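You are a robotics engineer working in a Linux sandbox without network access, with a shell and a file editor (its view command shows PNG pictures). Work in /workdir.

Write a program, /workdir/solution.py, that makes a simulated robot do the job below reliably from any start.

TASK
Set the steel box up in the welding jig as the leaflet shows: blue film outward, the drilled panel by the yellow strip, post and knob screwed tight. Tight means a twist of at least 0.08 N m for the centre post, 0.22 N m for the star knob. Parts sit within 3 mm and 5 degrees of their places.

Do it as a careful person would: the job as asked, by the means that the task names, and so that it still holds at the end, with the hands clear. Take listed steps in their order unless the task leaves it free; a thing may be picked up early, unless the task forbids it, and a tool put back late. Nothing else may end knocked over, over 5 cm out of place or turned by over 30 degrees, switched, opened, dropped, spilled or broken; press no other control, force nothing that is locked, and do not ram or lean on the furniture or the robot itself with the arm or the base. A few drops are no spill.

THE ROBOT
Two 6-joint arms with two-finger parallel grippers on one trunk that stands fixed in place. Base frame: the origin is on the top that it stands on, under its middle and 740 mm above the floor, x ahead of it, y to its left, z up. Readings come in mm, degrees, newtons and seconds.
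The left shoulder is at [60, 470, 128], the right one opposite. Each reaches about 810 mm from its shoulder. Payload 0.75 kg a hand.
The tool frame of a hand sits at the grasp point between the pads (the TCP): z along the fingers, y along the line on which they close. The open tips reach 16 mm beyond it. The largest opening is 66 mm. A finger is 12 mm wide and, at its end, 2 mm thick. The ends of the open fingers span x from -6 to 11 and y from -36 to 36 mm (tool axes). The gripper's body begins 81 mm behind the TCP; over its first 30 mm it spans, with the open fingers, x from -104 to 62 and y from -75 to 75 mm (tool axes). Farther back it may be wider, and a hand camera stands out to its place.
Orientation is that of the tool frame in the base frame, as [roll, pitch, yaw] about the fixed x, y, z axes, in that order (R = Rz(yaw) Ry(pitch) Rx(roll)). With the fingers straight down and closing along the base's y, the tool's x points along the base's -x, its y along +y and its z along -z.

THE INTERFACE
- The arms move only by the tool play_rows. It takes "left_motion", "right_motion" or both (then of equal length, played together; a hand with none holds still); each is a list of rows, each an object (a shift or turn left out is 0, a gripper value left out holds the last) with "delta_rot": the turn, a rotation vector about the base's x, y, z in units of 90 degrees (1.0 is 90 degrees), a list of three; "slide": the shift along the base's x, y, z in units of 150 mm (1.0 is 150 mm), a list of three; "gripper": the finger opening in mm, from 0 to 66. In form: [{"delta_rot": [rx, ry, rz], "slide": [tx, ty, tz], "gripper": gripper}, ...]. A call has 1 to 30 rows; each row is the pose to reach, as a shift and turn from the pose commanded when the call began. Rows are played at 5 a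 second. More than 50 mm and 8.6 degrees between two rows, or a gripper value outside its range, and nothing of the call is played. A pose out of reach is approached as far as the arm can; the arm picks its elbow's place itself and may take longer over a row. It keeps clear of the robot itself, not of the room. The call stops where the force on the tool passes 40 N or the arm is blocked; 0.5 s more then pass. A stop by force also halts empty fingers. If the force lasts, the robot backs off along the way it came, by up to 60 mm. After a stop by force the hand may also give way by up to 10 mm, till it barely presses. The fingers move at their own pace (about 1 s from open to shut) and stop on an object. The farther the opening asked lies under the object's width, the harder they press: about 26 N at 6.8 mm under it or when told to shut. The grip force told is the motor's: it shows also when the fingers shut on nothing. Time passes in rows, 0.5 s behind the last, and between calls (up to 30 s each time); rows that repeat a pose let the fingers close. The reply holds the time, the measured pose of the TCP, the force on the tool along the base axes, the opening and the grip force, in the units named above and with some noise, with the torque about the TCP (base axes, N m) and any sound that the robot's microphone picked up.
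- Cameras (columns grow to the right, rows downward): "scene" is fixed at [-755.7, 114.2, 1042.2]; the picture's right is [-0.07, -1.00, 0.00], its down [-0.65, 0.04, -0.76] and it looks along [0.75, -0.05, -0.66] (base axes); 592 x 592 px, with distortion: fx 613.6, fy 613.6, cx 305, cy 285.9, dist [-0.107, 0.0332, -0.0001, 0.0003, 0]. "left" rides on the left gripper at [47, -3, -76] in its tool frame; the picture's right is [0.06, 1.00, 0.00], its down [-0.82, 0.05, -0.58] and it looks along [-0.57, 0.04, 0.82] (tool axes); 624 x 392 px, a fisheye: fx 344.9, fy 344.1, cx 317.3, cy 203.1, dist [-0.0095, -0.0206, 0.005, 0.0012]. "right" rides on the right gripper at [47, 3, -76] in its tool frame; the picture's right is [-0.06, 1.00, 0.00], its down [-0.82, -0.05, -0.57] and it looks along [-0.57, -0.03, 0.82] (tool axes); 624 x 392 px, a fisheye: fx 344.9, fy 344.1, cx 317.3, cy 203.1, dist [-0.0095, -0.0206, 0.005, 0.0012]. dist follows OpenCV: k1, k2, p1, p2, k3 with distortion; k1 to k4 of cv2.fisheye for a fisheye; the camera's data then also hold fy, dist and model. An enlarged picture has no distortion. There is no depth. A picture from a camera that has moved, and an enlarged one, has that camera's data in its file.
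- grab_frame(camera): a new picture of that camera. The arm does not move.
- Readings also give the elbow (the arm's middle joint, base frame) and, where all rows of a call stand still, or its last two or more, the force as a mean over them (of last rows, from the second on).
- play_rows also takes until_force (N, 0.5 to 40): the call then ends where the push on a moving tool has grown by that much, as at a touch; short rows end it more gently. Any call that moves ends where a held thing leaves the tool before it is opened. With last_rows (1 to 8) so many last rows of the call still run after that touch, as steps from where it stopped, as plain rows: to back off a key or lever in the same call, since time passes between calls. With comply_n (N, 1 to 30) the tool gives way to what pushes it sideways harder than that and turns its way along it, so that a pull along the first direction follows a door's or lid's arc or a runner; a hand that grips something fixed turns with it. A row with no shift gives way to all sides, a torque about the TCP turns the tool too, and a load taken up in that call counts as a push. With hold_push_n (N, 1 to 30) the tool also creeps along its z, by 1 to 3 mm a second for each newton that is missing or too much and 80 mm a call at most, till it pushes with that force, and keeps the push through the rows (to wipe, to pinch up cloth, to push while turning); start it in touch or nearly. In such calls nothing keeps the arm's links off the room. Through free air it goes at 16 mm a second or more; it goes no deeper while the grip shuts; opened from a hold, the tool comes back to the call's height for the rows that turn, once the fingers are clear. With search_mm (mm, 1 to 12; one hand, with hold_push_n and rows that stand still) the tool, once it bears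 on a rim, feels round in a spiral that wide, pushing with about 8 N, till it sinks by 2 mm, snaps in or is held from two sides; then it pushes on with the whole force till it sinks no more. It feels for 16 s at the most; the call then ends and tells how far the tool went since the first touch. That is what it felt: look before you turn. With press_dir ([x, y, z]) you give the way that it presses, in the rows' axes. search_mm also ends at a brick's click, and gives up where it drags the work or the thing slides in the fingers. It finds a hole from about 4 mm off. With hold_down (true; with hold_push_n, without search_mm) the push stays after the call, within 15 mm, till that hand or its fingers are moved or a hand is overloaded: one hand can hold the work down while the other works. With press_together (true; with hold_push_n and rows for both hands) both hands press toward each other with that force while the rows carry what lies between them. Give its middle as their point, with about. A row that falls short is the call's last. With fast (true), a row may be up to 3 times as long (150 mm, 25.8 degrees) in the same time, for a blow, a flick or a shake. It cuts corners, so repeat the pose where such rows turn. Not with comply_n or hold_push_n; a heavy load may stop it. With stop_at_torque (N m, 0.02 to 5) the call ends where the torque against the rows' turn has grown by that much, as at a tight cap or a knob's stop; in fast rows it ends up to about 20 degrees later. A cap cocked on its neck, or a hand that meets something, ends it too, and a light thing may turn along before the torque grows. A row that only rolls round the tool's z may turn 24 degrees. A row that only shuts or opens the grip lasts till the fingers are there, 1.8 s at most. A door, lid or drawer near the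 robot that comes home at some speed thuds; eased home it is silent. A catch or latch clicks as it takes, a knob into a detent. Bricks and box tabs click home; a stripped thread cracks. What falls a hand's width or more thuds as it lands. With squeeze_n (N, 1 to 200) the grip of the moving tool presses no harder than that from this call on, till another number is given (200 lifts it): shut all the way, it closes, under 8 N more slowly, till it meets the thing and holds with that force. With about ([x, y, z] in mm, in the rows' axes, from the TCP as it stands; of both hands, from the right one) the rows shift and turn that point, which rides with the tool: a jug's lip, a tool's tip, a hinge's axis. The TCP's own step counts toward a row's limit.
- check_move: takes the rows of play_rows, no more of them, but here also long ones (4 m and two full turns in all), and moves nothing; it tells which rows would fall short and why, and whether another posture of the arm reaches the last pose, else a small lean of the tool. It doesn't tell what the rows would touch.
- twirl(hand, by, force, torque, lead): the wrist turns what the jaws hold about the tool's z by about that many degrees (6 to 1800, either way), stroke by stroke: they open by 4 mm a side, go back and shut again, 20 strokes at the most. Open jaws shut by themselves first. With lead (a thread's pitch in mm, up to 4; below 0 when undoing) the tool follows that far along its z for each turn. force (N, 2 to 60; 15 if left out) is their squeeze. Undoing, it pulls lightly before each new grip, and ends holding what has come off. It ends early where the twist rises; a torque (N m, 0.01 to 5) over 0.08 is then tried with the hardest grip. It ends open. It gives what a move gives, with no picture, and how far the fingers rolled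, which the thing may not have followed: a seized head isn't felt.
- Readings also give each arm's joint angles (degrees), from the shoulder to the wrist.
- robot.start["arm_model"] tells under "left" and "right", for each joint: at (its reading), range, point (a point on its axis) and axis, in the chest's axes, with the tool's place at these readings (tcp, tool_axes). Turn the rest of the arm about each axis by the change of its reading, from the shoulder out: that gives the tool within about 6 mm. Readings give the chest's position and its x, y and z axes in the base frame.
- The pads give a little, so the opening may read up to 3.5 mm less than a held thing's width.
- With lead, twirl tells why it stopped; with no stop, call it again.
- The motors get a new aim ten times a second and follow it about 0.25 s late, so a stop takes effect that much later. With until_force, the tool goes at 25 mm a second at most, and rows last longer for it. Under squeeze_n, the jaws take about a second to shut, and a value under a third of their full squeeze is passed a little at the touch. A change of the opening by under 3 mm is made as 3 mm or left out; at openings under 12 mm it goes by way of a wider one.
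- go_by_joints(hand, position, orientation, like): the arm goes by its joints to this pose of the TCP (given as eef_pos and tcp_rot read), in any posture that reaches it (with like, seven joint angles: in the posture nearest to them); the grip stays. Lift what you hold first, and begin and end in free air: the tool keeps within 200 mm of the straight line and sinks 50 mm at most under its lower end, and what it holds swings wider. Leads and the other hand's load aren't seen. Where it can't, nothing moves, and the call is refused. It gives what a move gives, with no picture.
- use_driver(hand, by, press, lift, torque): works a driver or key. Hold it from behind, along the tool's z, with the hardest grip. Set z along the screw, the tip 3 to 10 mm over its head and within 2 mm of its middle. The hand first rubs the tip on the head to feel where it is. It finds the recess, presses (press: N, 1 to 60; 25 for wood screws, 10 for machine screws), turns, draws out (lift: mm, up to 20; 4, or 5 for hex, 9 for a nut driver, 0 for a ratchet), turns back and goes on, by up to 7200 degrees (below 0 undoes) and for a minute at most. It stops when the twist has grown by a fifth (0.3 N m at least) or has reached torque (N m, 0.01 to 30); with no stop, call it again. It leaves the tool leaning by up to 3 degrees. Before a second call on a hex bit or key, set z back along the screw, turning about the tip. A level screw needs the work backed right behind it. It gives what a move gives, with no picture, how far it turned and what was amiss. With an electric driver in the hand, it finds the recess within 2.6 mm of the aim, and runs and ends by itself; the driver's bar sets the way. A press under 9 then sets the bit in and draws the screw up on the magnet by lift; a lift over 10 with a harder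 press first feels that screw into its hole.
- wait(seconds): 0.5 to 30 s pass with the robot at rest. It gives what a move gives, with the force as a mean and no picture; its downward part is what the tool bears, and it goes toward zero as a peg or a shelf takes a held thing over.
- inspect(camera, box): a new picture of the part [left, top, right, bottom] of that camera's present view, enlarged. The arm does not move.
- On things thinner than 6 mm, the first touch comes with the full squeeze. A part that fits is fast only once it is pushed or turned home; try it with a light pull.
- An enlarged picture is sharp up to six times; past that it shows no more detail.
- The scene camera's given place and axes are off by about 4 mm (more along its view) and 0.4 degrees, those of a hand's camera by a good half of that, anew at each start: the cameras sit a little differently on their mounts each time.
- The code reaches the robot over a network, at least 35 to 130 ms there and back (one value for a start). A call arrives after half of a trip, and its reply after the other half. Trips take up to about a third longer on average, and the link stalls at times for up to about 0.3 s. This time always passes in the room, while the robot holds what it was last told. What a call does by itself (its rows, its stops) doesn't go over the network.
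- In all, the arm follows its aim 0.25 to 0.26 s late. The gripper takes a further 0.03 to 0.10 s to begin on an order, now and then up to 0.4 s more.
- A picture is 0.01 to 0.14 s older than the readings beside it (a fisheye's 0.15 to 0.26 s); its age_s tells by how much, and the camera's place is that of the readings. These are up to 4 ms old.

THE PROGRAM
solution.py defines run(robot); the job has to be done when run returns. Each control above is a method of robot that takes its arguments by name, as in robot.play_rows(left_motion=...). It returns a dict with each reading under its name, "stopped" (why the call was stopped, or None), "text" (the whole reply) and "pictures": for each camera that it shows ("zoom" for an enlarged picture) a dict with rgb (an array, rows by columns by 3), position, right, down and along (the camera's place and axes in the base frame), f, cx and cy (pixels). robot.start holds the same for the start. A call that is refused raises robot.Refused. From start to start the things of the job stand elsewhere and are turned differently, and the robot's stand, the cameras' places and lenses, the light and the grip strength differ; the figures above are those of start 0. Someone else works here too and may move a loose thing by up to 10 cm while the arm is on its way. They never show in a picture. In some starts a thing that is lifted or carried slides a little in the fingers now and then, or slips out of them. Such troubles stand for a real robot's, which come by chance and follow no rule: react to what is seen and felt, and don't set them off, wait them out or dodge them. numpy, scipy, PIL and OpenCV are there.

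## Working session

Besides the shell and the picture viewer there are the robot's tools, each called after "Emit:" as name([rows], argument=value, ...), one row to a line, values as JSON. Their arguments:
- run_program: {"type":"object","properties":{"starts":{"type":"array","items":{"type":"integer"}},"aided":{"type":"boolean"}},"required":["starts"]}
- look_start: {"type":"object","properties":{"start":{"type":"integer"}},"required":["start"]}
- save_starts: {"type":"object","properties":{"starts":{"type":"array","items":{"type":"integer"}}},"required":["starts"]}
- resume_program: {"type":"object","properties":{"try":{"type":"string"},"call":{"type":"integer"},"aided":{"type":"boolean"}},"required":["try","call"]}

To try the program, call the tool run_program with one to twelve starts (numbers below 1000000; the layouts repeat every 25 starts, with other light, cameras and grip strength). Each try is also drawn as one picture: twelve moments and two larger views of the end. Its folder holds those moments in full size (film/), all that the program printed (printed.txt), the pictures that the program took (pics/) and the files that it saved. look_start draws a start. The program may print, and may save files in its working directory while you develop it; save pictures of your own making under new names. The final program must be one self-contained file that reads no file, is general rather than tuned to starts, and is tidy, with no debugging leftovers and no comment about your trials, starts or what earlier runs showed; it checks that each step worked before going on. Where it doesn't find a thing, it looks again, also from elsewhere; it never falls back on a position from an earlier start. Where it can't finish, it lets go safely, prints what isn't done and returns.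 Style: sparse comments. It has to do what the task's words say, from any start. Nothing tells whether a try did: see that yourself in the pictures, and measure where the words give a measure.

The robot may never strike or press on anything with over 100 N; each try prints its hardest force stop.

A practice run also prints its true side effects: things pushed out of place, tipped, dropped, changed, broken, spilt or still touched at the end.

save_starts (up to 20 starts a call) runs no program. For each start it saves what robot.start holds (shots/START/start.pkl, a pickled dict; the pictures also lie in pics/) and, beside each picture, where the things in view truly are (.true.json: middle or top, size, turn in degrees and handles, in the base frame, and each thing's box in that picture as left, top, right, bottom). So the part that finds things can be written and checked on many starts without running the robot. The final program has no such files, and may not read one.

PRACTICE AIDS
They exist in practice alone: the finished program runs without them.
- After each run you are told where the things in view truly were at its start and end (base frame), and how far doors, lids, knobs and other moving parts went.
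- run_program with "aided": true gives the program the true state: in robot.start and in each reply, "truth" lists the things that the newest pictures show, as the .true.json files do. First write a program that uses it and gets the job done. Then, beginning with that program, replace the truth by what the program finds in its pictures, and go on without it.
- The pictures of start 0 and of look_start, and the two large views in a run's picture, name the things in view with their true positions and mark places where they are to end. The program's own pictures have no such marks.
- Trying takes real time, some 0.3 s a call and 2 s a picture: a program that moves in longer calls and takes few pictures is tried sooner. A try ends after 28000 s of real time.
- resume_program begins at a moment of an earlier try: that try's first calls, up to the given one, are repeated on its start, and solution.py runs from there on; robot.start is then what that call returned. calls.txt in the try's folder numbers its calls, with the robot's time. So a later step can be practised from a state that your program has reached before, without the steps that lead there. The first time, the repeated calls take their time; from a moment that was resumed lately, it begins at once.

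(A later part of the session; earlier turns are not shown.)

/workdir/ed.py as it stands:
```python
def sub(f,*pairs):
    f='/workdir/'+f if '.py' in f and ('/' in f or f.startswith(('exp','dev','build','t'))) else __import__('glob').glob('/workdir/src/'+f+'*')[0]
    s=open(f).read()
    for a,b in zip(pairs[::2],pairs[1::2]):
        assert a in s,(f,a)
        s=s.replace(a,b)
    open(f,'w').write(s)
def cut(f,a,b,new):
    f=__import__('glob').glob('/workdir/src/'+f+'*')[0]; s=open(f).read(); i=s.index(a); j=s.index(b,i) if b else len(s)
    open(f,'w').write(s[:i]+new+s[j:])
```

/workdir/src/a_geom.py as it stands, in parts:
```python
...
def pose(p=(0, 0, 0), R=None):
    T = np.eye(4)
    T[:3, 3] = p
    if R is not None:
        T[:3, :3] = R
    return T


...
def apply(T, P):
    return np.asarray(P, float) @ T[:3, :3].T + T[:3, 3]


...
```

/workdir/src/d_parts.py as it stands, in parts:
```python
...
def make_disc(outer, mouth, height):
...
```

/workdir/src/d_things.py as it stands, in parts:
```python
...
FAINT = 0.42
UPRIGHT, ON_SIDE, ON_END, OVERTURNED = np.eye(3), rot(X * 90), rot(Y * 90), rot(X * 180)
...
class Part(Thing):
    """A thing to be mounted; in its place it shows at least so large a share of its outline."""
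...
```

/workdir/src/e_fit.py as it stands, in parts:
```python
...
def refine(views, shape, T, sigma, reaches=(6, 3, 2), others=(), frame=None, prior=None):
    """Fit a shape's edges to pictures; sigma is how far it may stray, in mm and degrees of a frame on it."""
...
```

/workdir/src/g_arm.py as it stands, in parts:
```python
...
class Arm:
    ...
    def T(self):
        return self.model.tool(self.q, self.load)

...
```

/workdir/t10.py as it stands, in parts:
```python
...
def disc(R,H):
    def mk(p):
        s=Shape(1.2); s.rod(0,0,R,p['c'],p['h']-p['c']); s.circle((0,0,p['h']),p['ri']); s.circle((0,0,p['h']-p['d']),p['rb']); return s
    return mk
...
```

```bash
cd /workdir; cat src/h_find.py
```

```text
COLOURS = {
    "yellow": lambda l, r, b: (l > 0.3) & (r < 0.03) & (b < -0.34),
    "red": lambda l, r, b: r > 0.5,
    "ochre": lambda l, r, b: (l > -0.5) & (l < 0.6) & (r > 0.01) & (r < 0.3) & (b < -0.32),
    "tan": lambda l, r, b: (l > 0.15) & (r > -0.04) & (r < 0.15) & (b < -0.08) & (b > -0.32),
    "blue": lambda l, r, b: (r < -0.25) & (b > 0.26),
    "white": lambda l, r, b: (l > 0.42) & (r < -0.07) & (b > 0.03),
    "black": lambda l, r, b: (l < 0.2) & (r < -0.06) & (r > -0.25) & (b > 0.05),
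    "grey": lambda l, r, b: (r < -0.07) & (r > -0.22) & (b > 0.07),
}
LOOSE = (10, 10, 10, 3, 3, 3)


def blobs(view, colour, level, least, others=()):
    """Patches of a colour that cover at least so many mm2, as their points on a level; largest first."""
    eye = view.T[:3, 3]
    mask = COLOURS[colour](*view.tint) & view.free
    P = view.on_plane(np.argwhere(mask)[:, ::-1], level)
    mask[mask] = (np.abs(P).max(1) < 900) & ~screened(P, eye, others, 3)
    _, labels, stats, _ = cv2.connectedComponentsWithStats(mask.astype(np.uint8))
    found = []
    for k in np.flatnonzero(stats[1:, 4] >= 12) + 1:
        P = view.on_plane(np.argwhere(labels == k)[:, ::-1], level)
        area = float((np.linalg.norm(eye - P, axis=1) ** 3).sum() / (eye[2] - level) / view.f[0] ** 2)
        if area > least:
            found.append((area, P))
    return sorted(found, key=lambda f: -f[0])


def long_axis(P):
    return np.linalg.eigh(np.cov(P[:, :2].T))[1][:, 1]


def find_jig(view, jig):
    """The jig's pose in a picture from afar, by its yellow strip; or None."""
    tries = []
    for _, P in blobs(view, "yellow", FEET + PLATE, 300)[:3]:
        for flip in (0, 180):
            R = rz(heading(long_axis(P)) + flip)
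            for along in (-60, 0, 60):
                T = pose(P.mean(0) + R @ vec(along, 96, -PLATE), R)
                tries += search(view, jig, T, 35, (-4, -2, 0, 2, 4))[:1]
    tries.sort(key=lambda t: -t[0])
    fit = best(refine([view], jig, T, (20, 20, 6, 0.4, 0.4, 5), (4, 3, 2)) for _, T in tries[:4])
    return fit.T if fit.share > 0.5 and fit.count > 200 else None


def find_fingertips(view, opening):
    """How far the fingertips lie from where the camera's given place puts them."""
    tips = make_fingertips(opening)
    view.free[:] = True
    fits = []
    for depth in (-6, -2, 2, 6):
        T = view.tool @ pose(Z * depth)
        _, start, end = best_shift(view, tips, T, view.f[0] / 10, blur=2.7)
        T = pose(swing(view, T, start, end)[:3, 3], T[:3, :3])
        fits.append(refine([view], tips, T, (5, 5, 5, 0.01, 0.01, 0.01), (6, 4, 3, 2)))
    return best(fits)


def find_leaflet(views, leaflet, centre):
    """The leaflet's stand, as a white slope above the table that faces the work."""
    x, s = (a.ravel() for a in np.meshgrid(np.linspace(-200, 200, 9), (0.04, 0.3, 0.6, 0.95)))
    face = np.stack([x, 150 * s - 97, 260 * s + 2], 1)
    beside = np.vstack([face[:9] * (1, 1, 0) - Y * 15, face[[0, 8, 9, 17]] * (1.15, 1, 1)])
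    maps = []
    for view in views:
        l, r, b = view.tint
        white = np.where(view.free, ((l > 0.3) & (r < -0.05) & (b > 0.02)) - 0.5, 0).astype(np.float32)
        white[[0, -1]] = white[:, [0, -1]] = 0
        maps.append(cv2.GaussianBlur(white, (0, 0), 2))

    def scores(tries):
        c, s = np.cos(np.radians(tries[:, 2:])), np.sin(np.radians(tries[:, 2:]))
        x, y, z = np.vstack([face, beside]).T
        P = np.stack([tries[:, :1] + c * x - s * y, tries[:, 1:2] + s * x + c * y, 0 * c + z], -1)
        white = sum(sample(m, view.project(P)) for m, view in zip(maps, views))
        return white[:, :len(face)].mean(1) - white[:, len(face):].mean(1) + 0.5 * white[:, :9].mean(1)

    tries = np.array([(*(centre + rz(a) @ X * r)[:2], a - 90 + turn) for r in range(220, 520, 20)
                      for a in range(-180, 180, 4) for turn in range(-30, 31, 10)])
    for size in (12, 6, 3):
        top = tries[np.argsort(-scores(tries))[:6]]
        steps = np.stack(np.meshgrid(*[np.arange(-2, 3)] * 3), -1).reshape(-1, 3) * (size, size, size / 4)
        tries = (top[:, None] + steps).reshape(-1, 3)
    x, y, yaw = tries[scores(tries).argmax()]
    return refine(views, leaflet, pose((x, y, 0), rz(yaw)), (10, 10, 1, 0.2, 0.2, 3), (6, 4, 3))


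def shown(view, thing, T, others):
    """The pixels of a thing's skin that nothing else hides, and their share of the whole."""
    P = apply(T, thing.skin)
    uv = view.project(P)
    keep = view.inside(uv, 2) & ((P - view.T[:3, 3]) @ view.T[:3, 2] > 5)
    uv = uv[keep].round().astype(int)
    uv = uv[view.free[uv[:, 1], uv[:, 0]] & ~screened(P[keep], view.T[:3, 3], others, -1)]
    return uv, len(uv) / len(P)


def coloured(view, thing, T, others):
    """How much of a thing's place in the picture has its colour."""
    centre = apply(T, thing.middle)
    uv, _ = shown(view, thing, pose(centre, 0.85 * np.eye(3)) @ pose(-centre) @ T, others)
    return float(COLOURS[thing.colour](*view.tint[:, uv[:, 1], uv[:, 0]]).mean()) if len(uv) else 0.0


def polish(view, thing, T, others, sigma=None):
    """Fit a thing that lies about as supposed."""
    scale = view.f[0] / norm(T[:3, 3] - view.T[:3, 3])
    reaches = (12, 8, 5, 3, 2) if scale > 2.5 else (6, 4, 3, 2) if scale > 1.2 else (3, 3, 2)
    sigma = sigma or (8, 8, 1.5 if thing.radius > 30 or scale > 1.9 else 0.12, 0.3, 0.3, 9)
    return refine([view], thing.shape, T, sigma, reaches, others, pose(apply(T, thing.middle)))


def to_ground(view, thing, T, levels):
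    """The shift along the line of sight that puts a thing on the nearest level."""
    ray, low = apply(T, thing.middle) - view.T[:3, 3], thing.lowest(T)
    return ray * min((level - low for level in levels), key=abs) / min(ray[2], -1)


def grounded(view, thing, fit, levels, others):
    """One picture tells the distance of a small thing badly; but it lies on a level, and not inside another thing."""
    shift = to_ground(view, thing, fit.T, levels)
    if thing.radius < 30:
        fit.score -= fit.count * min(0.5, (shift[2] / 20) ** 2)
        steep = unit(apply(fit.T, thing.middle) - view.T[:3, 3])[2] ** 2
        fit.T = shifted(fit.T, shift * steep / (steep + 0.3) * (abs(shift[2]) < 10))
        P = apply(fit.T, thing.skin)
        fit.score -= fit.count * min(0.4, screened(P, P + 0.01, others, -2).mean())
    return fit


def polish_propped(view, thing, T, others, levels):
    """Fit a thing that may be tilted."""
    fit = resting = polish(view, thing, T, others, (8, 8, 5, 9, 9, 9))
    for _ in range(2):
        T = shifted(resting.T, to_ground(view, thing, resting.T, levels))
        resting = polish(view, thing, T, others, (8, 8, 0.2, 4, 4, 4))
    fit = resting if resting.score > fit.score - 0.12 * fit.count else fit
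    # A slight tilt of a small thing is more often a trick of the picture, the more so where its side is dark.
    if thing.radius < 30 and abs(thing.askew(fit.T)) < (24 if thing.colour == "black" else 12):
        righting = rot(unit(np.cross(fit.T[:3, 2], Z)) * thing.askew(fit.T))
        fit = polish(view, thing, turned(fit.T, righting, apply(fit.T, thing.middle)), others)
    return grounded(view, thing, fit, levels, others)


def polish_standing(view, panel, others):
    """Fit a panel in a slot, where it may have come to lean."""
    def leaning(turn):
        return refine([view], panel.shape, panel.T @ pose(R=rot(X * turn)), (1.5, 0.7, 0.1, 1, 0.05, 0.7), (6, 4, 3, 2), others)

    fit = leaning(0)
    other = best(leaning(turn) for turn in (-2, 2, -4, 4, -6, 6) if fit.share < 0.85)
    return other if other.share > fit.share + 0.1 else fit


def fit_at(view, thing, spot, reach, levels, others):
    """The best fit of a thing that lies in any of its ways near the line of sight to a spot."""
    eye = view.T[:3, 3]
    fits = []
    for R, period in thing.rests:
        tries = []
        for level in levels:
            height = apply(thing.lying(R, spot, level), thing.middle)[2]
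            centre = eye + (spot - eye) * (height - eye[2]) / (spot[2] - eye[2])
            yaws = np.arange(0, period, min(12, 280 / thing.radius))
            tries += search(view, thing.shape, thing.lying(R, centre, level), reach, yaws, others, centre)[:2]
        fits += [grounded(view, thing, polish(view, thing, T, others), levels, others) for _, T in tries]
        if best(fits).share > 0.88 and len(fits) <= 2 * len(levels) and thing.radius > 30:
            break
    large = thing.radius * view.f[0] / norm(spot - eye) > 25

    def try_propped(starts):
        fit = best(fits)
        for T in starts:
            propped = polish_propped(view, thing, T, others, levels)
            if propped.score > fit.score + 0.15 * fit.count and (thing.radius > 30 or propped.share > fit.share + 0.06):
                fits.append(propped)

    if isinstance(thing, Part) and 0.3 < best(fits).share < (0.88 if large else 0.6):
        tilts = [0 * Z] + [rz(a) @ X * 330 / thing.radius for a in range(0, 360, 60)]
        try_propped([shifted(turned(start.T, rot(tilt), apply(start.T, thing.middle)), unit(eye - spot) * 4)
                     for start in sorted(fits, key=lambda f: -f.score)[:2] for tilt in tilts])
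    if isinstance(thing, Part) and large and thing.radius < 70 and 0.3 < best(fits).share < 0.8:
        try_propped(tumbled(view, thing, apply(best(fits).T, thing.middle), max(levels), others))
    return best(fits)


def fit_near(views, part, T, others):
    """Fit a part that should have this pose; a looser fit has to match clearly better."""
    lobed = part.period == 60
    if lobed:
        T = max(search(views[0], part.shape, T, 0.5, range(0, 60, 5), others), key=lambda f: f[0], default=(0, T))[1]

    def fitted(rise, sigma):
        start = shifted(T, Z * rise)
        return refine(views, part.shape, start, sigma, (6, 4, 3, 2), others, pose(apply(start, part.middle)))

    fit = fitted(0, (0.4, 0.4, 0.3, 0.2, 0.2, 5 if lobed else 0.4))
    loose = [fitted(rise, (1.5, 1.5, 3, 1.5, 1.5, 3)) for rise in (0, 4, -3)]
    loose = best(f for f in loose if f.T[2, 3] > T[2, 3] - 5)
    say('check', part.name, len(views), fit.share, fit.count, deviation(fit.T, T), 'loose', loose.share, loose.count, deviation(loose.T, T))  #dev
    return loose if loose.score > fit.score + 0.15 * loose.count else fit


def fit_anew(view, thing, levels, others):
    """The best fit of a thing where it is supposed to be, or at a patch of its colour beside that place."""
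    spots = [P.mean(0) for _, P in blobs(view, thing.colour, thing.centre[2], 0.3 * thing.radius ** 2, others)]
    beside = [spot for spot in spots if 5 < norm(spot - thing.centre) < 2 * thing.radius][:1]
    return best([fit_at(view, thing, thing.centre, 8, levels, others)]
                + [fit_at(view, thing, spot, 0.3 * thing.radius, levels, others) for spot in beside])


def tumbled(view, thing, spot, level, others):
    """The likeliest poses of a part that may have fallen any way up."""
    eye, tries = view.T[:3, 3], []
    for tilt in range(0, 181, 20):
        for spin in np.arange(0, thing.period, 20 / max(0.01, math.sin(math.radians(tilt)))):
            R = rot(X * tilt) @ rz(spin)
            height = apply(thing.lying(R, spot, level), thing.middle)[2]
            centre = eye + (spot - eye) * (height - eye[2]) / (spot[2] - eye[2])
            tries += search(view, thing.shape, thing.lying(R, centre, level), 12, range(0, 360, 15), others, centre)[:1]
    return [T for _, T in sorted(tries, key=lambda t: -t[0])[:12]]


def find_things(views, thing, world, count=1):
    """Poses of things of one kind, from patches of their colour that nothing known explains."""
    others = world.screens(thing)
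    masks = world.screens(thing, world.board)
    size = np.prod(np.sort(np.ptp(thing.skin, axis=0))[1:])
    patches = []
    tops = [0.0] + [top for _, top in world.tops(thing)] * (thing.last is not None)
    for view, top in itertools.product(views, tops):
        for area, P in blobs(view, thing.colour, top + thing.middle[2], 0.15 * size, masks):
            spot = P.mean(0)
            T = thing.lying(thing.rests[0][0], spot, top)
            if area < 3.5 * size and spot[0] > -170 and norm(spot[:2] - world.shoulder[:2]) < 880 and top in [0] + world.levels(spot, thing):
                whole = shown(view, thing, T, others)[1] * min(1.0, area / size + 0.4)
                patches.append((whole ** 3 / norm(spot - view.T[:3, 3]), view, spot))
    found, tried = [], []
    twins = [t.centre for t in world.known(thing) if t.name == thing.name]
    for _, view, spot in sorted(patches, key=lambda p: -p[0])[:12 * count]:
        taken = [apply(f.T, thing.middle) for f in found if f.share > 0.8]
        if sum(norm(spot - s) < 25 for s in tried) < 2 and all(norm((spot - s)[:2]) > thing.radius for s in taken):
            tried.append(spot)
            fit = fit_at(view, thing, spot, 0.3 * thing.radius, world.levels(spot, thing), others)
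            fit.share *= min(1.0, 0.4 + shown(view, thing, fit.T, others)[1])
            new = all(norm(apply(fit.T, thing.middle) - centre) > 0.5 * thing.radius for centre in twins)
            doubts = (abs(thing.askew(fit.T)) > 8) + sum(norm(spot - place) < thing.radius for place in thing.not_at)
            if new and fit.share > 0.55 + 0.1 * min(2, doubts) and fit.count > 40 and coloured(view, thing, fit.T, others) > 0.4:
                found.append(fit)
            if sum(f.share > 0.8 for f in found) == count:
                break
    poses = []
    for fit in sorted(found, key=lambda f: -f.share):
        if all(norm(apply(fit.T, thing.middle) - apply(T, thing.middle)) > thing.radius for T in poses):
            poses.append(fit.T)
    return poses[:count]


def clearest(views, thing, T, others, count):
    """The pictures that show a thing best."""
    ranks = [shown(v, thing, T, others)[1] ** 3 / norm(apply(T, thing.middle) - v.T[:3, 3]) for v in views]
    return [views[k] for k in np.argsort(ranks)[::-1][:count] if ranks[k] > 1e-4]


def find_on_peg(views, post, world):
    others, options = world.screens(post), []
    for side in (-75, 75):
        T = pose(apply(world.board.T, (side, 0, 12)))
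        fits = [polish(view, post, U, others) for view in clearest(views, post, T, others, 3)
                for _, U in search(view, post.shape, T, 6, others=others)]
        options += [(np.mean([f.share for f in fits]), best(fits))] if fits else []
    fit = max(options, key=lambda o: o[0], default=(0, best([])))[1]
    return fit.T if fit.share > 0.55 else None


def find_on_jig(views, post, world):
    """The post standing or lying on the plate, from which its colour does not set it off."""
    others, jig, tries = world.screens(post), world.jig, []
    for view in clearest(views, jig, jig.T, [], 1):
        for (R, period), x, y in itertools.product(post.rests, range(-100, 101, 40), range(-80, 81, 40)):
            T = post.lying(R, apply(jig.T, (x, y, 0)), FEET + PLATE)
            tries += search(view, post.shape, T, 22, range(0, period, 5), others, apply(T, post.middle))[:1]
        tries = [(score, T) for score, T in tries if coloured(view, post, T, others) > 0.7]
    fit = best(refine(clearest(views, post, T, others, 3), post.shape, T, (5, 5, 0.3, 0.3, 0.3, 5), (5, 4, 3, 2), others,
                      pose(apply(T, post.middle))) for _, T in sorted(tries, key=lambda t: -t[0])[:12])
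    return fit.T if fit.share > 0.54 and fit.count > 150 else None


def levelled(T, height=0.0):
    return pose((*T[:2, 3], height), rz(heading(T[:3, 0])))


def find_rack(views, world):
    """The rack, by the blue panels that stand in it."""
    others = world.screens(world.rack, *world.panels)
    row = make_rack()
    for x in RACK_SLOTS:
        row.boxes.append((vec(x - 1, -50, 10), vec(x + 1, 50, 80)))
        for side in (1, -1):
            for z, face in ((80, Z), (72.5, X * side)):
                row.line((x + side, -42, z), (x + side, 42, z), face)
    patches, fits = [], []
    for view in views:
        found = [P for area, P in blobs(view, "blue", 50, 500, others)
                 if area < 40000 and norm(P.mean(0) - world.shoulder) < 700]
        groups = [np.vstack([Q for Q in found if norm(Q.mean(0) - P.mean(0)) < 170]) for P in found]
        patches += [(view, max(groups, key=len))] if groups else []
    for view, P in sorted(patches, key=lambda p: -len(p[1]))[:3]:
        for _, T in search(view, row, pose(P.mean(0) * (1, 1, 0)), 50, range(0, 180, 4), others)[:2]:
            fits += [refine([view], row, T @ pose(X * step), (8, 8, 0.1, 0.02, 0.02, 4), (4, 3, 2), others)
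                     for step in (-46, 0, 46)]
    return levelled(best(fits).T) if best(fits).share > 0.5 else None


def sort_panels(views, panels, world):
    """Which panel stands in which slot of the rack, and which way its film faces."""
    slots = [world.rack.T @ slot for slot in world.free_slots()]
    scores = np.zeros((len(slots), len(panels), 2))
    for i, slot in enumerate(slots):
        others = world.screens(*panels) + [(world.short[0].shape, T) for T in slots if T is not slot]
        for view in clearest(views, world.plain, slot, others, 5):
            for j, k in np.ndindex(len(panels), 2):
                T = slot @ pose(R=rz(180 * k))
                fit = refine([view], panels[j].shape, T, (2, 2, 1, 0.3, 0.3, 0.5), (3, 2), others)
                facing = unit(view.T[:3, 3] - T[:3, 3]) @ T[:3, 1]
                scores[i, j, k] += max(fit.score, -100) + 600 * facing * (coloured(view, panels[j], T, others) - 0.2)
    for i, j in zip(*linear_sum_assignment(-scores.max(2))):
        if scores[i, j].max() > 100:
            panels[j].T, panels[j].base = slots[i] @ pose(R=rz(180 * scores[i, j].argmax())), world.rack
```

```bash
cd /workdir; cat src/d_parts.py src/d_things.py
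```

```text
FEET, PLATE = 4.0, 12.0
TIPS, PAD = 16.0, 2.2
PINS = vec(97.0, 72.0)
RACK_SLOTS = (-69, -23, 23, 69)


def rectangle(x, y, centre=(0, 0)):
    return np.array([(-x, -y), (x, -y), (x, y), (-x, y)]) + centre


def make_jig():
    s = Shape(3.0)
    s.box((-128.85, -103.7, 0), (128.85, 103.7, PLATE), foot=False)
    s.loop(rectangle(110.35, 7.25, (0, -96.15)), PLATE + 0.2)
    s.step = 1.8
    for a, b in ((1, 1), (1, -1), (-1, 1), (-1, -1)):
        s.rod(a * 119, b * 94, 4.85, PLATE, PLATE + 3.7)
        for x, y in ((a * 16, b * PINS[1]), (a * PINS[0], b * 16)):
            s.rod(x, y, 4, PLATE, PLATE + 12.5, (True, False))
            s.circle((x, y, PLATE + 15.85), 2.55)
        foot = rectangle(6.8, 6.8, (a * 82.5, b * 57.45))
        s.prism(foot, PLATE, PLATE + 12, ends=(True, False))
        s.boxes.append((vec(*foot[0], PLATE), vec(*foot[2], PLATE + 14)))
        s.loop(rectangle(5.1, 5.1, (a * 83.5, b * 58.45)), PLATE + 17.95)
    s.circle((0, 0, PLATE + 11), 3)
    return s


def make_hand(opening):
    s = Shape()
    y = opening / 2
    s.boxes += [(vec(-8, -y - 8, -5), vec(12, y + 8, 16)), (vec(-22, -y - 27, -73), vec(26, y + 27, -5)),
                (vec(-30, -78, -105), vec(30, 78, -73)), (vec(-104, -25, -135), vec(63, 25, -75)),
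                (vec(-40, -40, -240), vec(40, 40, -105))]
    return s


def make_fingertips(opening):
    s = Shape()
    for k in (1, -1):
        y = k * opening / 2
        for s.step, a, b in ((0.7, (6.7, y, 16), (-2.4, y, 16)), (0.15, (7.2, y + k * 0.25, 16), (7.2, y + k, 16)),
                             (1.5, (-3.45, y + k * 0.15, 14.2), (-9.5, y + k * 1.8, -5.6))):
            s.line(a, b, -Z)
    return s


def make_block():
    s = Shape(2.0)
    s.prism([(-20.5, 0), (20.5, 0), (20.5, 10), (-2.5, 10), (-2.5, 28), (-8.35, 28), (-10.15, 24.5), (-10.15, 5),
             (-12.85, 5), (-12.85, 24.5), (-14.65, 28), (-20.5, 28)], -28, 28, (Y, Z, X))
    s.boxes += [(vec(-28, y0, 0), vec(28, y1, z)) for y0, y1, z in (
        (-20.5, 20.5, 5), (-10.1, 20.5, 10), (-20.5, -14.65, 28), (-8.35, -2.5, 28), (-15, -12.9, 24), (-10.1, -8, 24))]
    for x in (-16, 16):
        s.circle((x, 9.55, 10), 4.5)
        s.circle((x, 9.55, 0), 4.5, -Z)
    return s


def make_post():
    s = Shape(2.0, True)
    s.rod(0, 0, 8, 0.5, 70.7, (True, False))
    s.rod(0, 0, 3.92, 72.5, 115.5, (False, False))
    s.step = 0.8
    s.circle((0, 0, 72.5), 6.4)
    s.circle((0, 0, 115.5), 3.92, Z, 1)
    s.circle((0, 0, 116.8), 2.93)
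    return s


def make_disc(outer, mouth, height):
    s = Shape(1.2, True)
    s.rod(0, 0, outer, 0.65, height - 0.65, (False, False))
    for level, face in ((0, -Z), (height, Z)):
        s.circle(Z * level - 0.3 * face, outer - 0.3, face, 1)
        s.circle(Z * level, mouth, face)
    return s


def make_knob():
    s = Shape(1.2)
    radii = 18.1 + 1.9 * np.cos(np.radians(np.arange(0, 360, 4)) * 6)
    s.prism(radial(radii - 0.3), 11.5, 23.7)
    s.walls.append((radial(radii), 12.3, 23))
    s.rod(0, 0, 9.55, 0, 11.2, (True, False))
    s.circle((0, 0, 0), 5.8, -Z)
    s.drums += [(0, 0, 15.8, 11.5, 23.7)] + [(x, y, 4.3, 11.5, 23.7) for x, y in radial(np.full(6, 15.3))]
    return s


def make_cover():
    s = Shape(2.5)
    s.box((-77.2, -55.5, 8), (77.2, 55.5, 9.9))
    for side in (-1, 1):
        s.line((-77, side * 55.5, 0), (77, side * 55.5, 0), Y * side)
        s.boxes.append((vec(-77, side * 54.5 - 1, 0), vec(77, side * 54.5 + 1, 8)))
    s.step = 1.0
    s.rod(0, 0, 11.85, 9.9, 29.9)
    s.circle((0, 0, 30.2), 6.1)
    return s


def make_panel(half, drilled=False):
    """The blue film faces +y."""
    s = Shape(2.5)
    s.box((-half, -1, 0), (half, 1, 70))
    s.loop(rectangle(27.5, half - 7.7, (35, 0)), 1, (Z, X, Y))
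    for x in (-45, 45) * drilled:
        for side in (-1, 1):
            s.circle((x, side, 35), 10, Y * side)
    return s


def make_rack():
    s = Shape(3.0)
    s.box((-90, -40, 0), (90, 40, 10))
    for x in RACK_SLOTS:
        for rib in (x - 6.5, x + 6.5):
            s.box((rib - 4.3, -40, 10), (rib + 4.3, 40, 28), foot=False)
    return s


def make_board():
    s = Shape(3.0)
    s.box((-100, -32, 0), (100, 32, 12))
    return s


def make_leaflet():
    """A sheet that leans back on its stand; the print faces -y."""
    s = Shape(8.0)
    face = pose((0, -22, 132), rot(X * 60))
    s.loop(rectangle(210, 150) + (0, face[:3, 1] @ face[:3, 3]), face[:3, 2] @ face[:3, 3], face[:3, :3].T)
    s.slabs += [(face @ pose(-2 * Z), vec(210, 151, 2)), (pose((0, 70, 130)), vec(210, 26, 130))]
    s.boxes.append((vec(-210, -92, 0), vec(210, 96, 4)))
    return s


ANY_WAY = range(0, 360, 15)
FAINT = 0.42
UPRIGHT, ON_SIDE, ON_END, OVERTURNED = np.eye(3), rot(X * 90), rot(Y * 90), rot(X * 180)


class Thing:
    """Rests are the ways a thing can lie, the handiest first, each with the turn after which it looks the same again."""

    def __init__(self, name, shape, colour=None, rests=((UPRIGHT, 180),), T=None):
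        self.name, self.shape, self.colour, self.rests, self.T = name, shape, colour, rests, T
        self.base, self.last, self.relaid, self.not_at = None, None, False, []
        self.skin = shape.skin(6.0)
        self.middle = (self.skin.min(0) + self.skin.max(0)) / 2
        self.radius = float(np.linalg.norm(self.skin - self.middle, axis=1).max())

    @property
    def centre(self):
        return apply(self.T, self.middle)

    def askew(self, T):
        """By how much its axis leans more than in the nearest rest."""
        return min((angle(T[:3, 2], Z) - angle(R[:, 2], Z) for R, _ in self.rests), key=abs)

    def lowest(self, T):
        return float(apply(T, self.skin)[:, 2].min())

    def lying(self, R, place, level=0.0):
        """The pose with these axes in which the thing touches a level, with its middle over a place."""
        return pose((*(place[:2] - (R @ self.middle)[:2]), level - (self.skin @ R[2]).min()), R)


Grip = collections.namedtuple("Grip", "G coming width play cost")


class Handle:
    """Two faces to pinch, with the tips so deep past their middle. The cost says how much less sure than others the hold is.
    Fingers that come askew turn the part as they shut."""

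    def __init__(self, middle, across, width, depth, cost=0.0, flips=(1,), skew=0 * Z):
        self.middle, self.across, self.depth, self.flips = vec(*middle), across, depth, flips
        self.width, self.cost, self.skew = width, cost, skew

    def grips(self, step):
        """Holds from all directions square to the closing line; G is the tool's pose in the part's frame."""
        turns = Rotation.from_rotvec(np.outer(np.arange(0, 360, step), self.across), degrees=True).as_matrix()
        ahead = X if self.across[2] else Z
        for flip in self.flips:
            for R in turns @ np.stack([np.cross(flip * self.across, ahead), flip * self.across, ahead], 1):
                G = pose(self.middle - R @ (PAD, 0, TIPS - self.depth), R)
                yield Grip(G, turned(G, rot(self.skew), self.middle), self.width, 2.5 + norm(self.skew) / 2, self.cost)


class Part(Thing):
    """A thing to be mounted; in its place it shows at least so large a share of its outline."""

    def __init__(self, name, shape, colour, mass, handles, rests, period=360, shows=0.6):
        super().__init__(name, shape, colour, rests)
        self.mass, self.handles, self.period, self.shows = mass, handles, period, shows

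    def spins(self, step=15):
        """The turns about its axis that leave it the same."""
        return np.array([pose(R=rz(a)) for a in range(0, 360, max(step, self.period))])

    @property
    def rest(self):
        """The number of the rest that is most like its pose."""
        return int(np.argmin([min(angle((self.T @ S)[2, :3], R[2]) for S in self.spins()) for R, _ in self.rests]))

    def grips(self, manner):
        return [grip for handle in self.handles if handle.cost < manner.worst for grip in handle.grips(manner.step)]


def new_post():
    handles = [Handle((0, 0, 56), Y, 16, 9), Handle((0, 0, 50), Y, 16, 3.5, 1)]
    return Part("centre post", make_post(), "grey", 0.13, handles, [(UPRIGHT, 1), (ON_END, 360)], 1, FAINT)


def new_disc(name, colour, mass, outer, mouth, height):
    handles = [Handle((0, 0, height / 2 + 1 + rise), Y, 2 * outer, 4, 0.3 * rise) for rise in range(4)]
    handles += [Handle((0, 0, height - rise), Y, 2 * outer, 3, 3) for rise in (1, 2.5)]
    return Part(name, make_disc(outer, mouth, height), colour, mass, handles, [(UPRIGHT, 1)], 1, FAINT)


def new_block():
    both = (1, -1)
    handles = [Handle((0, -11.5, 19.5), Y, 18, 6, 0, both), Handle((0, -11.5, 22), Y, 18, 6, 0.5, both),
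               Handle((0, -6, 12), X, 56, 7, 1.5, both), Handle((0, -11.5, 17), X, 56, 7, 1.5, both),
               Handle((0, -8, 6), X, 56, 4, 1.9, both), Handle((0, 0, 5), Y, 41, 3, 1.9, both)]
    handles += [Handle((x, -11.5, 22), Y, 18, 6, 2 + abs(x) / 15 + abs(skew) / 8, both, Z * skew)
                for x in (0, -15, 15) for skew in range(-48, 49, 12) if abs(x) + abs(skew) < 60]
    rests = [UPRIGHT, ON_SIDE, ON_END, ON_END.T, OVERTURNED, rot(X * -142)]
    # A block the wrong way round still matches along its slot.
    return Part("slotted block", make_block(), "red", 0.09, handles, [(R, 360) for R in rests], shows=0.78)


def new_panel(name, half, drilled=False):
    handles = [Handle((x, 0, 63), Y, 2, 8, abs(x) / 20, (1, -1)) for x in (0, -20, 20)]
    return Part(name, make_panel(half, drilled), "blue", half * 0.0022, handles, [(ON_SIDE, 180)])


def new_cover():
    handles = [Handle((0, 0, 19.5 + rise), rz(a) @ Y, 24, 7, cost) for a in ANY_WAY for rise, cost in ((0, 0), (3, 0.5), (5, 2))]
    return Part("cover", make_cover(), "grey", 0.36, handles, [(UPRIGHT, 180)], 180)


def new_knob():
    handles = [Handle((0, 0, 17.5), X, 40, 6), Handle((0, 0, 17.5), Y, 33.5, 6, 1), Handle((0, 0, 15.5), X, 40, 3, 1)]
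    handles += [Handle((0, 0, 17.5), X, 40, 5, 1 + abs(skew) / 8, skew=Y * skew) for skew in (-12, 12, -24, 24, -36, 36)]
    handles += [Handle((0, 0, 3 - abs(skew) / 9), X, 19, 2.5, 2.2 + abs(skew) / 12, skew=Y * skew) for skew in range(-18, 19, 6)]
    handles += [Handle((0, 0, 12), Z, 23.7, 5, 3 + abs(skew) / 8, (1, -1), Y * skew) for skew in (0, -15, 15, -30, 30)]
    rests = [(UPRIGHT, 60), (rot(X * 55.5), 360), (ON_SIDE, 360), (OVERTURNED, 60)]
    return Part("star knob", make_knob(), "black", 0.04, handles, rests, 60)
```

```bash
cd /workdir; python3 - <<'E'
from ed import *
sub('d_things',"self.base, self.last, self.relaid, self.not_at = None, None, False, []",
"self.base, self.last, self.relaid, self.not_at, self.reversible = None, None, False, [], False",
"""    return Part(name, make_disc(outer, mouth, height), colour, mass, handles, [(UPRIGHT, 1)], 1, FAINT)
""","""    disc = Part(name, make_disc(outer, mouth, height), colour, mass, handles, [(UPRIGHT, 1)], 1, FAINT)
    disc.reversible = True
    return disc
""")
sub('h_find',"""    return refine([view], thing.shape, T, sigma, reaches, others, pose(apply(T, thing.middle)))
""","""    fit = refine([view], thing.shape, T, sigma, reaches, others, pose(apply(T, thing.middle)))
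    if thing.reversible and fit.T[2, 2] < 0:
        fit.T = fit.T @ pose(2 * thing.middle, OVERTURNED)
    return fit
""")
E
cat src/l_hands.py src/m_job.py
```

```text
class Handler(Scout):
    """Takes parts and sets them down."""

    PROBES = ((0, 0), (0, 0), (0, 0.9), (0, -0.9), (1.2, 0), (-1.2, 0))

    def __init__(self, robot, side, world=None):
        super().__init__(robot, side, world)
        self.planner = Planner(self.arm, self.world)
        self.width, self.clear, self.misses, self.bound_for = 0.0, 0.0, 0, None

    @property
    def tip(self):
        """The foot of the held part in the tool's frame."""
        return inv(self.G)[:3, 3]

    def approach(self, part, seats):
        """Stand off a part, with a plan to take it for the first of these seats that it can be brought to."""
        arm, planner = self.arm, self.planner
        turns, looks = [0, 70], 0
        for _ in range(24):
            if part.T is None:
                self.seek(part)
            plan = next(filter(None, (planner.choose(part, seat) for seat in seats())), None)
            if plan is None and turns:
                self.look_closely(part, turns.pop(0))
                continue
            if plan is None:
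                self.world.lose(part)
                raise OutOfReach("the %s cannot be taken where it lies" % part.name)
            T = part.T @ plan.G
            say('plan', part, 'cost %.1f width %d opening %d lean %d' % (plan.cost, plan.grip.width, plan.opening, lean(T)), 'BOLD %.1f' % plan.grip.cost if plan.seat.manner is BOLD else '', arm.joints(T))  #dev
            if not self.go(planner.standoff(T), plan.opening, [T]):
                planner.shun(T)
                continue
            if self.review(arm.look(), part) and (gap(part.T @ plan.G, T) < vec(8 + looks, 5 + 2 * looks)).all():
                around = self.world.surroundings(part)
                cost, opening = planner.taking(part, part.T @ plan.G, plan.grip.width, around, plan.seat.manner)
                if cost < math.inf:
                    return plan._replace(opening=opening)
            looks += 1
            if looks > 6:
                break
        raise Trouble("the %s is not where it was seen" % part.name)

    def close_in(self, part, G, opening):
        """Bring the open fingers round a part."""
        arm, T = self.arm, part.T @ G
        arm.fix_aim()
        arm.line(backed(T, 24), grip=opening)
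        arm.settle(backed(T, 22), Z * TIPS, (0.8, 0.8, 1.5, 1, 1, 1))
        free = all(arm.creep(backed(T, back), Z * TIPS, (0.5, 0.5, 0.5, 0.8, 0.8, 1)) for back in (10, 0))
        if free and arm.q[2] < 32 and part.radius < 30:
            # The outstretched arm strays by more than a small part allows.
            fit = polish(arm.look(), part, part.T, self.screens(part), (3, 3, 2, 0.3, 0.3, 3))
            say('between', fit.share, fit.count, deviation(fit.T @ G, T))  #dev
            part.T = fit.T if fit.share > 0.7 else part.T
            T = part.T @ G
        if free:
            arm.settle(T, Z * TIPS, (0.8, 0.8, 0.8, 1.2, 1.2, 1.2), 5)
        say('at grip', arm.miss(T, Z * TIPS))  #dev
        if norm(arm.miss(T, Z * TIPS)[:3]) > (4.5 if free else 2.5):
            raise Trouble("the fingers met something on their way to the %s" % part.name)

    def take(self, part, seats):
        arm = self.arm
        _, self.bound_for, grip, G, opening = self.approach(part, seats)
        self.planner.shun(part.T @ G, 1.5)
        self.close_in(part, G, opening)
        T = part.T @ G
        part.T, G = T @ inv(grip.G), grip.G
        lift = self.planner.lift(part)
        self.width = arm.grip(0)
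        say('gripped', self.width, arm.miss(T, Z * TIPS))  #dev
        if not grip.width - 4.5 < self.width < grip.width + grip.play:
            arm.grip(opening)
            raise Trouble("the %s was missed" % part.name)
        self.planner.shunned.pop()
        self.held, self.width, part.base = part, max(grip.width, self.width), None
        slid = inv(part.T @ G) @ arm.T
        self.G = G @ pose(slid[:3, 3] * (1, 0, 1), rot(rotvec(slid[:3, :3]) * Y))
        arm.load = part.mass
        T = arm.T
        self.clear = T[2, 3] + lift
        if not arm.line(shifted(T, Z * lift), 7):
            raise Trouble("the %s does not come free" % part.name)
        say('lifted', arm.miss(shifted(T, Z * lift), Z * TIPS), arm.opening)  #dev

    def destination(self, seats):
        """The first of these seats that the held part can be brought to, and the number of its pose."""
        obstacles = self.world.obstacles(self.held)
        for seat in seats:
            cost, k = self.planner.placing(self.held, self.G, self.width, seat, obstacles)
            if cost < math.inf:
                return seat, k
        raise Trouble("the %s cannot be set down as it is held" % self.held.name)

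    def sight(self, seat):
        """Measure where the seat is and how the part sits in the fingers."""
        views, afar = [self.arm.look()], self.held in self.world.panels and seat.base is self.world.jig
        if seat.base:
            self.anchor(views[0], seat.base)
        if afar and self.fit_in_hand(views + self.from_afar()):
            return
        if not self.fit_in_hand(views, FAINT if self.misses else 0.55) and seat.base:
            raise Trouble("the %s does not show in the fingers" % self.held.name)

    def lower(self, at, end):
        """Go down in short strokes to a height, or till the part bears on something; the height that was reached."""
        arm, tip = self.arm, self.tip
        height = -arm.miss(at(0), tip)[2]
        for _ in range(8):
            step = (height - end) / max(1, math.ceil((height - end) / 10))
            free = arm.creep(at(height - step), tip, (0.45, 0.45, 0.8, 0.5, 0.5, 25 / self.held.radius))
            height = -arm.miss(at(0), tip)[2]
            if not free or height < end + 2:
                break
        return height

    def enter(self, seat, k, gate):
        """Thread the held part through a gate, feeling about for it if it catches."""
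        arm, part = self.arm, self.held
        within = (0.4, 0.4, 1.2, 0.8, 0.8, min(0.8, 25 / part.radius))
        for aside in self.PROBES:
            def at(rise):
                return seat.over(k, rise, aside) @ self.G

            if gap(arm.T, at(gate + 3))[0] > 8:
                arm.line(at(gate + 5), 9)
            arm.settle(at(gate + 3), self.tip, within)
            self.sight(seat)
            arm.settle(at(gate + 3), self.tip, within)
            say('at gate', gate, aside, arm.miss(at(gate + 3), self.tip))  #dev
            height = self.lower(at, max(gate - 6, -1))
            if height < max(gate - 3, 1.5):
                return at, height
            arm.line(shifted(arm.T, Z * 6))
        raise Trouble("the %s does not go in" % part.name)

    def insert(self, seat, k):
        """Bring the held part into a seat."""
        arm, part = self.arm, self.held

        def at(rise, aside=0.0):
            return seat.over(k, rise, (0, aside)) @ self.G

        if not self.go(at(seat.hover, seat.bulge), beyond=[at(0)]):
            self.planner.shun(at(0))
            raise Trouble("there is no way to the place of the %s" % part.name)
        self.clear = arm.T[2, 3]
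        arm.fix_aim()
        self.sight(seat)
        if seat.bulge:
            arm.settle(at(74, seat.bulge), self.tip, (0.8, 0.8, 2, 1, 1, 1))
            arm.line(at(seat.gates[0] + 5, seat.bulge), 7)
        way, height = at, seat.hover
        for gate in seat.gates:
            way, height = self.enter(seat, k, gate)
        if height > 30 or not seat.gates:
            arm.line(way(9), 9)
            height = 9.0
        if height > 0.5:
            height = self.lower(way, -1 if seat.base else -3)
        if seat.base:
            if part not in (self.world.ring, self.world.washer):
                self.sight(seat)
            say('landed', round(height, 1), deviation(arm.T @ inv(self.G), seat.goal(k)))  #dev
            self.check_landing(seat, k)

    def check_landing(self, seat, k):
        """Make sure that the held part has gone home. If not, its tilt may tell which way to shift the next try."""
        part, landed = self.held, self.arm.T @ inv(self.G)
        far, turn = gap(landed, seat.goal(k))
        turn = turn if part.period >= 180 else angle(landed[:3, 2], Z)
        home, trim = far < 3.5 and turn < 3.5, 0 * Z
        if part in self.world.panels:
            # An end that lies too far out rides high on a corner foot of the jig, or slips askew past it.
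            off, rise = deviation(landed, seat.goal(k)), landed[2, 0] * part.skin[:, 0].max()
            askew = abs(off[0]) > 2 and abs(off[5]) > 1.1
            home = far < 6 and off[2] + abs(rise) < 6 and not askew
            trim = -np.clip(off[0] if askew else rise / 3, -1.1, 1.1) * seat.goal(k)[:3, 0]
        elif part is self.world.cover:
            # The higher lip rides on a panel.
            home = home and turn < 2.3
            trim = -1.3 * unit(landed[:3, 2] * (1, 1, 0))
        seat.trim = 0 * Z if home else 0.6 * seat.trim + trim
        if not home:
            raise Trouble("the %s does not go home" % part.name)

    def release(self):
        arm, part = self.arm, self.held
        part.T = arm.T @ inv(self.G)
        arm.grip(min(66, self.width + 10))
        self.held, arm.load = None, 0.0
        T = part.T @ self.G
        arm.line(backed(T, 20), 7)
        arm.line(self.planner.standoff(T))

    def recover(self):
        """After a mishap, get the hand clear and find out what became of the part in it."""
        arm, part = self.arm, self.held
        if part and arm.grip(0) < self.width / 2.5:
            part.T = arm.T @ inv(self.G)
            self.world.lose(part)
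            self.held, arm.load = None, 0.0
            arm.grip(min(66, self.width + 10))
        say('recover', arm.opening, bool(self.held))  #dev
        with contextlib.suppress(Trouble):
            if not self.held and arm.T[2, 3] < 170:
                arm.line(backed(arm.T, 20), 7)
            arm.line(raised(arm.T, self.clear if self.held else min(arm.T[2, 3] + 30, 200), arm.shoulder), 7)
        arm.fix_aim()
        if self.held:
            self.fit_in_hand([arm.look()])

    def withdraw(self):
        """Put down whatever is still held, and take the hand up and clear."""
        arm = self.arm
        with contextlib.suppress(Trouble):
            if self.held:
                self.insert(*self.destination(self.planner.stopovers(self.held)))
                self.release()
        with contextlib.suppress(Trouble):
            if self.held:
                arm.line(shifted(arm.T, -Z * self.held.lowest(arm.T @ inv(self.G))), 5, until_force=8)
        arm.grip(66 if arm.T[2, 3] > 160 else max(arm.opening, self.width + 10))
        with contextlib.suppress(Trouble):
            arm.line(raised(arm.T, 260, arm.shoulder))


def spun(height, step=15):
    return [pose(Z * height, rz(a)) for a in range(0, 360, step)]


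def block_pose(side):
    """Side 0 faces away from the yellow strip, side 2 lies along it."""
    R = rz(90 * side)
    return pose(R @ vec(0, PINS[1 - side % 2] - 9.55, PLATE), R)


def panel_pose(side):
    return block_pose(side) @ pose((0, -11.5, 5))


Thread = collections.namedtuple("Thread", "level turns torque hold width")


class Job(Handler):
    """The steps of the leaflet, done by the left arm."""

    def __init__(self, robot):
        super().__init__(robot, "left")
        self.helper = Handler(robot, "right", self.world)
        CELL[0] = self  #dev

    def sits(self, part, T, place):
        """Whether a pose is near enough to a place; a picture tells the height of a slender part poorly."""
        panel = part in self.world.panels
        weights = vec(1, 1, 0.5 if panel or part.period < 180 else 1)
        return norm(apply(T - place, part.middle) * weights) < 2.8 and angle(T[:3, 2], Z) < (2.2 if panel else 4)

    def locate(self, part, place):
        """A part's pose in the jig, near a place; None if it does not show. If it seems amiss, a second picture decides."""
        w, found, earlier = self.world, None, []
        for turn in (None, 60, -60):
            for view in [self.arm.look()] if turn is None else self.view_from_above(apply(w.jig.T, place[:3, 3]), turn):
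                part.T, part.base, before = w.jig.T @ place, None, w.jig.T
                self.anchor(view, w.jig)
                for first in earlier:
                    first.T = w.jig.T @ inv(before) @ first.T
                views = earlier + [view] + (self.from_afar() if part.radius > 60 else [])
                fit = fit_near(views, part, w.jig.T @ place, self.screens(part))
                if fit.share > part.shows and fit.count > 25:
                    part.T, found = fit.T, inv(w.jig.T) @ fit.T
                    if earlier or self.sits(part, found, place):
                        return found
                    earlier = [view]
        if found is None:
            w.lose(part)
        else:
            part.T = w.jig.T @ found
        return found

    def seated(self, part, seat):
        """The pose of a seat in which a part is seen to have come to rest, or None."""
        jig = self.world.jig
        if part.T is None and part.last is None:
            return None
        near = inv(jig.T) @ (part.last if part.T is None else part.T)
        place = min(seat.poses, key=lambda P: sum(gap(P, near)))
        if norm((place - near)[:2, 3]) > 12:
            return None
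        T = self.locate(part, place)
        if T is None or not self.sits(part, T, place):
            say('TROUBLE not in place', part.name, loud=True)  #dev
            return None
        part.T, part.base = jig.T @ levelled(T, place[2, 3]), jig
        return place

    def convey(self, part, seat):
        """Bring a part to its seat or, if it cannot get there as it lies, to a place where it can be taken anew."""
        stopovers = functools.partial(self.planner.stopovers, part, seat)
        if not self.held:
            self.misses = 0
            self.take(part, lambda: itertools.chain([seat], stopovers(part.rest + (not part.relaid))))
        first = [s for s in (seat, self.bound_for) if self.misses < 3]
        target, k = self.destination(itertools.chain(first, stopovers()))
        self.insert(target, k)
        self.release()
        part.base, part.relaid = None if target is seat else target.base, target is not seat

    def fetch(self, part, seat):
        """Have the right arm bring a part into the left one's reach."""
        w, helper, own = self.world, self.helper, self.world.jig.T
        stopovers = functools.partial(self.planner.stopovers, part, seat, bringer=helper.arm)
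        self.park()
        CELL[0] = helper  #dev
        try:
            if not helper.arm.model.ready:
                helper.calibrate()
            w.rebase(helper.arm.model.jig())
            helper.take(part, stopovers)
            helper.insert(*helper.destination(itertools.chain([helper.bound_for], stopovers())))
            helper.release()
        except Trouble as mishap:
            say('TROUBLE helper', mishap, loud=True)  #dev
            helper.recover()
        helper.withdraw()
        helper.park()
        CELL[0] = self  #dev
        w.rebase(own)
        if part.T is not None:
            w.lose(part)

    def mount(self, parts, seat):
        """Get like parts into the poses of a seat."""
        waiting = list(parts)
        self.planner.shunned = []
        TAG[0] = parts[0].name  #dev
        for _ in range(9 + 3 * len(parts)):
            part = waiting[0]
            try:
                self.convey(part, seat)
            except Trouble as mishap:
                say('TROUBLE', mishap, loud=True)  #dev
                self.misses += 1
                if not self.held:
                    waiting.append(waiting.pop(0))
                self.recover()
                if self.held:
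                    continue
                if isinstance(mishap, OutOfReach) and norm(part.last[:3, 3] - self.helper.arm.shoulder) < 560:
                    self.fetch(part, seat)
            place = self.seated(part, seat)
            if place is not None:
                say('MOUNTED', part.name)  #dev
                waiting.remove(part)
                if not waiting:
                    return
                seat.poses = [P for P in seat.poses if P is not place]
            elif part.T is None and part.last is not None:
                self.take_stock(self.views_round(part.last[:3, 3]))
        raise Trouble("the %s cannot be brought to its place" % waiting[0].name)

    def wrench(self, most):
        """Turn on in small steps till the wrist bears the most torque, or for as far as the fingers may slip."""
        arm, twists, end = self.arm, [0.0, 0.0], self.arm.rolled + 41
        while arm.rolled < end and len(twists) < 14 and np.mean(twists[-2:]) < most:
            arm.roll(arm.rolled + (3 if max(twists) > 0.29 else 6))
            twists.append(arm.mean_twist(2))
            say('wrench', arm.q[5], twists[-1], arm.opening, truth(self, self.TT))  #dev
        return float(max(np.mean(twists[-2:]), np.mean(twists[-5:])))

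    def screw(self, part, thread):
        """Turn a part down its thread; the twist that the wrist bore at the end."""
        arm, jig = self.arm, self.world.jig
        axis = vec(*-arm.model.x[24:26], 0)
        TAG[0] = 'screw'; self.TT = part  #dev

        def over(rise, roll):
            T = pose(apply(jig.T, Z * (thread.level + thread.hold + rise)), downward(0))
            return T @ pose(R=rz(roll - arm.joints(T)[5])) @ pose(-axis)

        # The fingers meet the knob between its lobes.
        roll = -168 + (heading(over(0, -168)[:3, 1]) - heading(part.T[:3, 1])) % 60
        if not self.go(over(50, roll), thread.width + 24, [over(0, roll)]):
            raise Trouble("there is no way to the %s" % part.name)
        arm.settle(over(25, roll), axis, (0.8, 0.8, 1.5, 1, 1, 2))
        left, twist = 360 * thread.turns, 0.0
        for _ in range(2 * round(thread.turns) + 3):
            arm.settle(over(0, roll), axis, (0.45, 0.45, 1, 0.6, 0.6, 3))
            if arm.grip(0) < thread.width / 2:
                raise Trouble("the %s is not on its thread" % part.name)
            free = left < 5 or arm.roll(min(125, roll + left), stop_at_torque=0.06 + thread.torque / 2)
            say('rolled', free, arm.q[5], arm.twist, arm.opening, arm.miss(over(0, arm.q[5]), axis), truth(self, part))  #dev
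            if not free or roll + left <= 125:
                twist = self.wrench(thread.torque + 0.14)
            left -= arm.q[5] - roll
            arm.grip(thread.width + 14)
            say('opened', left, twist, truth(self, part))  #dev
            if twist > thread.torque + 0.14 or left < 0 and twist > 1.5 * thread.torque:
                break
            roll = -168 + (arm.q[5] + 168) % 60
            arm.roll(roll)
        arm.line(over(50, arm.q[5]), 9)
        arm.fix_aim()
        return twist

    def fasten(self, part, seat, thread):
        """Set a part on its thread and screw it tight."""
        jig, twist = self.world.jig, 0.0
        self.mount([part], seat)
        for _ in range(3):
            try:
                twist = self.screw(part, thread)
            except Trouble as mishap:
                say('TROUBLE', mishap, loud=True)  #dev
                self.recover()
            T = self.locate(part, pose(Z * thread.level))
            if T is None:
                self.mount([part], seat)
                continue
            part.T, part.base = jig.T @ levelled(T, thread.level), jig
            if T[2, 3] < thread.level + 2.5 and twist > thread.torque + 0.02:
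                say('TIGHT', part.name, twist, loud=True)  #dev
                return
        raise Trouble("the %s cannot be screwed tight" % part.name)

    def assemble(self):
        w = self.world
        jig = w.jig
        TAG[0] = 'calib'  #dev
        self.helper.stand_aside()
        self.get_bearings()
        say('lost', [p.name for p in w.parts if p.T is None])  #dev
        self.fasten(w.post, Seat(jig, spun(PLATE + 4), (7,)), Thread(PLATE, turns=3, torque=0.08, hold=60, width=16))
        self.mount([w.ring], Seat(jig, spun(PLATE), (117, 72)))
        blocks = sorted(w.blocks, key=lambda b: 999 if b.T is None else heading(b.centre - self.arm.shoulder))
        self.mount(blocks, Seat(jig, [block_pose(side) for side in range(4)], (16,)))
        self.mount([w.drilled], Seat(jig, [panel_pose(2)], (23,)))
        self.mount([w.plain], Seat(jig, [panel_pose(0)], (23,)))
        self.mount(w.short, Seat(jig, [panel_pose(1), panel_pose(3)], (23,), hover=92, bulge=3.5))
        self.mount([w.cover], Seat(jig, spun(PLATE + 67, 180), (42, 8)))
        self.mount([w.washer], Seat(jig, spun(PLATE + 97), (20,)))
        self.fasten(w.knob, Seat(jig, spun(PLATE + 114), (4,), steepest=3),
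                    Thread(PLATE + 107, turns=6.25, torque=0.22, hold=29, width=40))


def run(robot):
    job = Job(robot)
    try:
        job.assemble()
        say('DONE', loud=True)  #dev
    except Trouble as trouble:
        print("Not finished:", trouble)
    except Exception: traceback.print_exc(file=sys.stdout)  #dev
    job.withdraw()
    dump()  #dev
```

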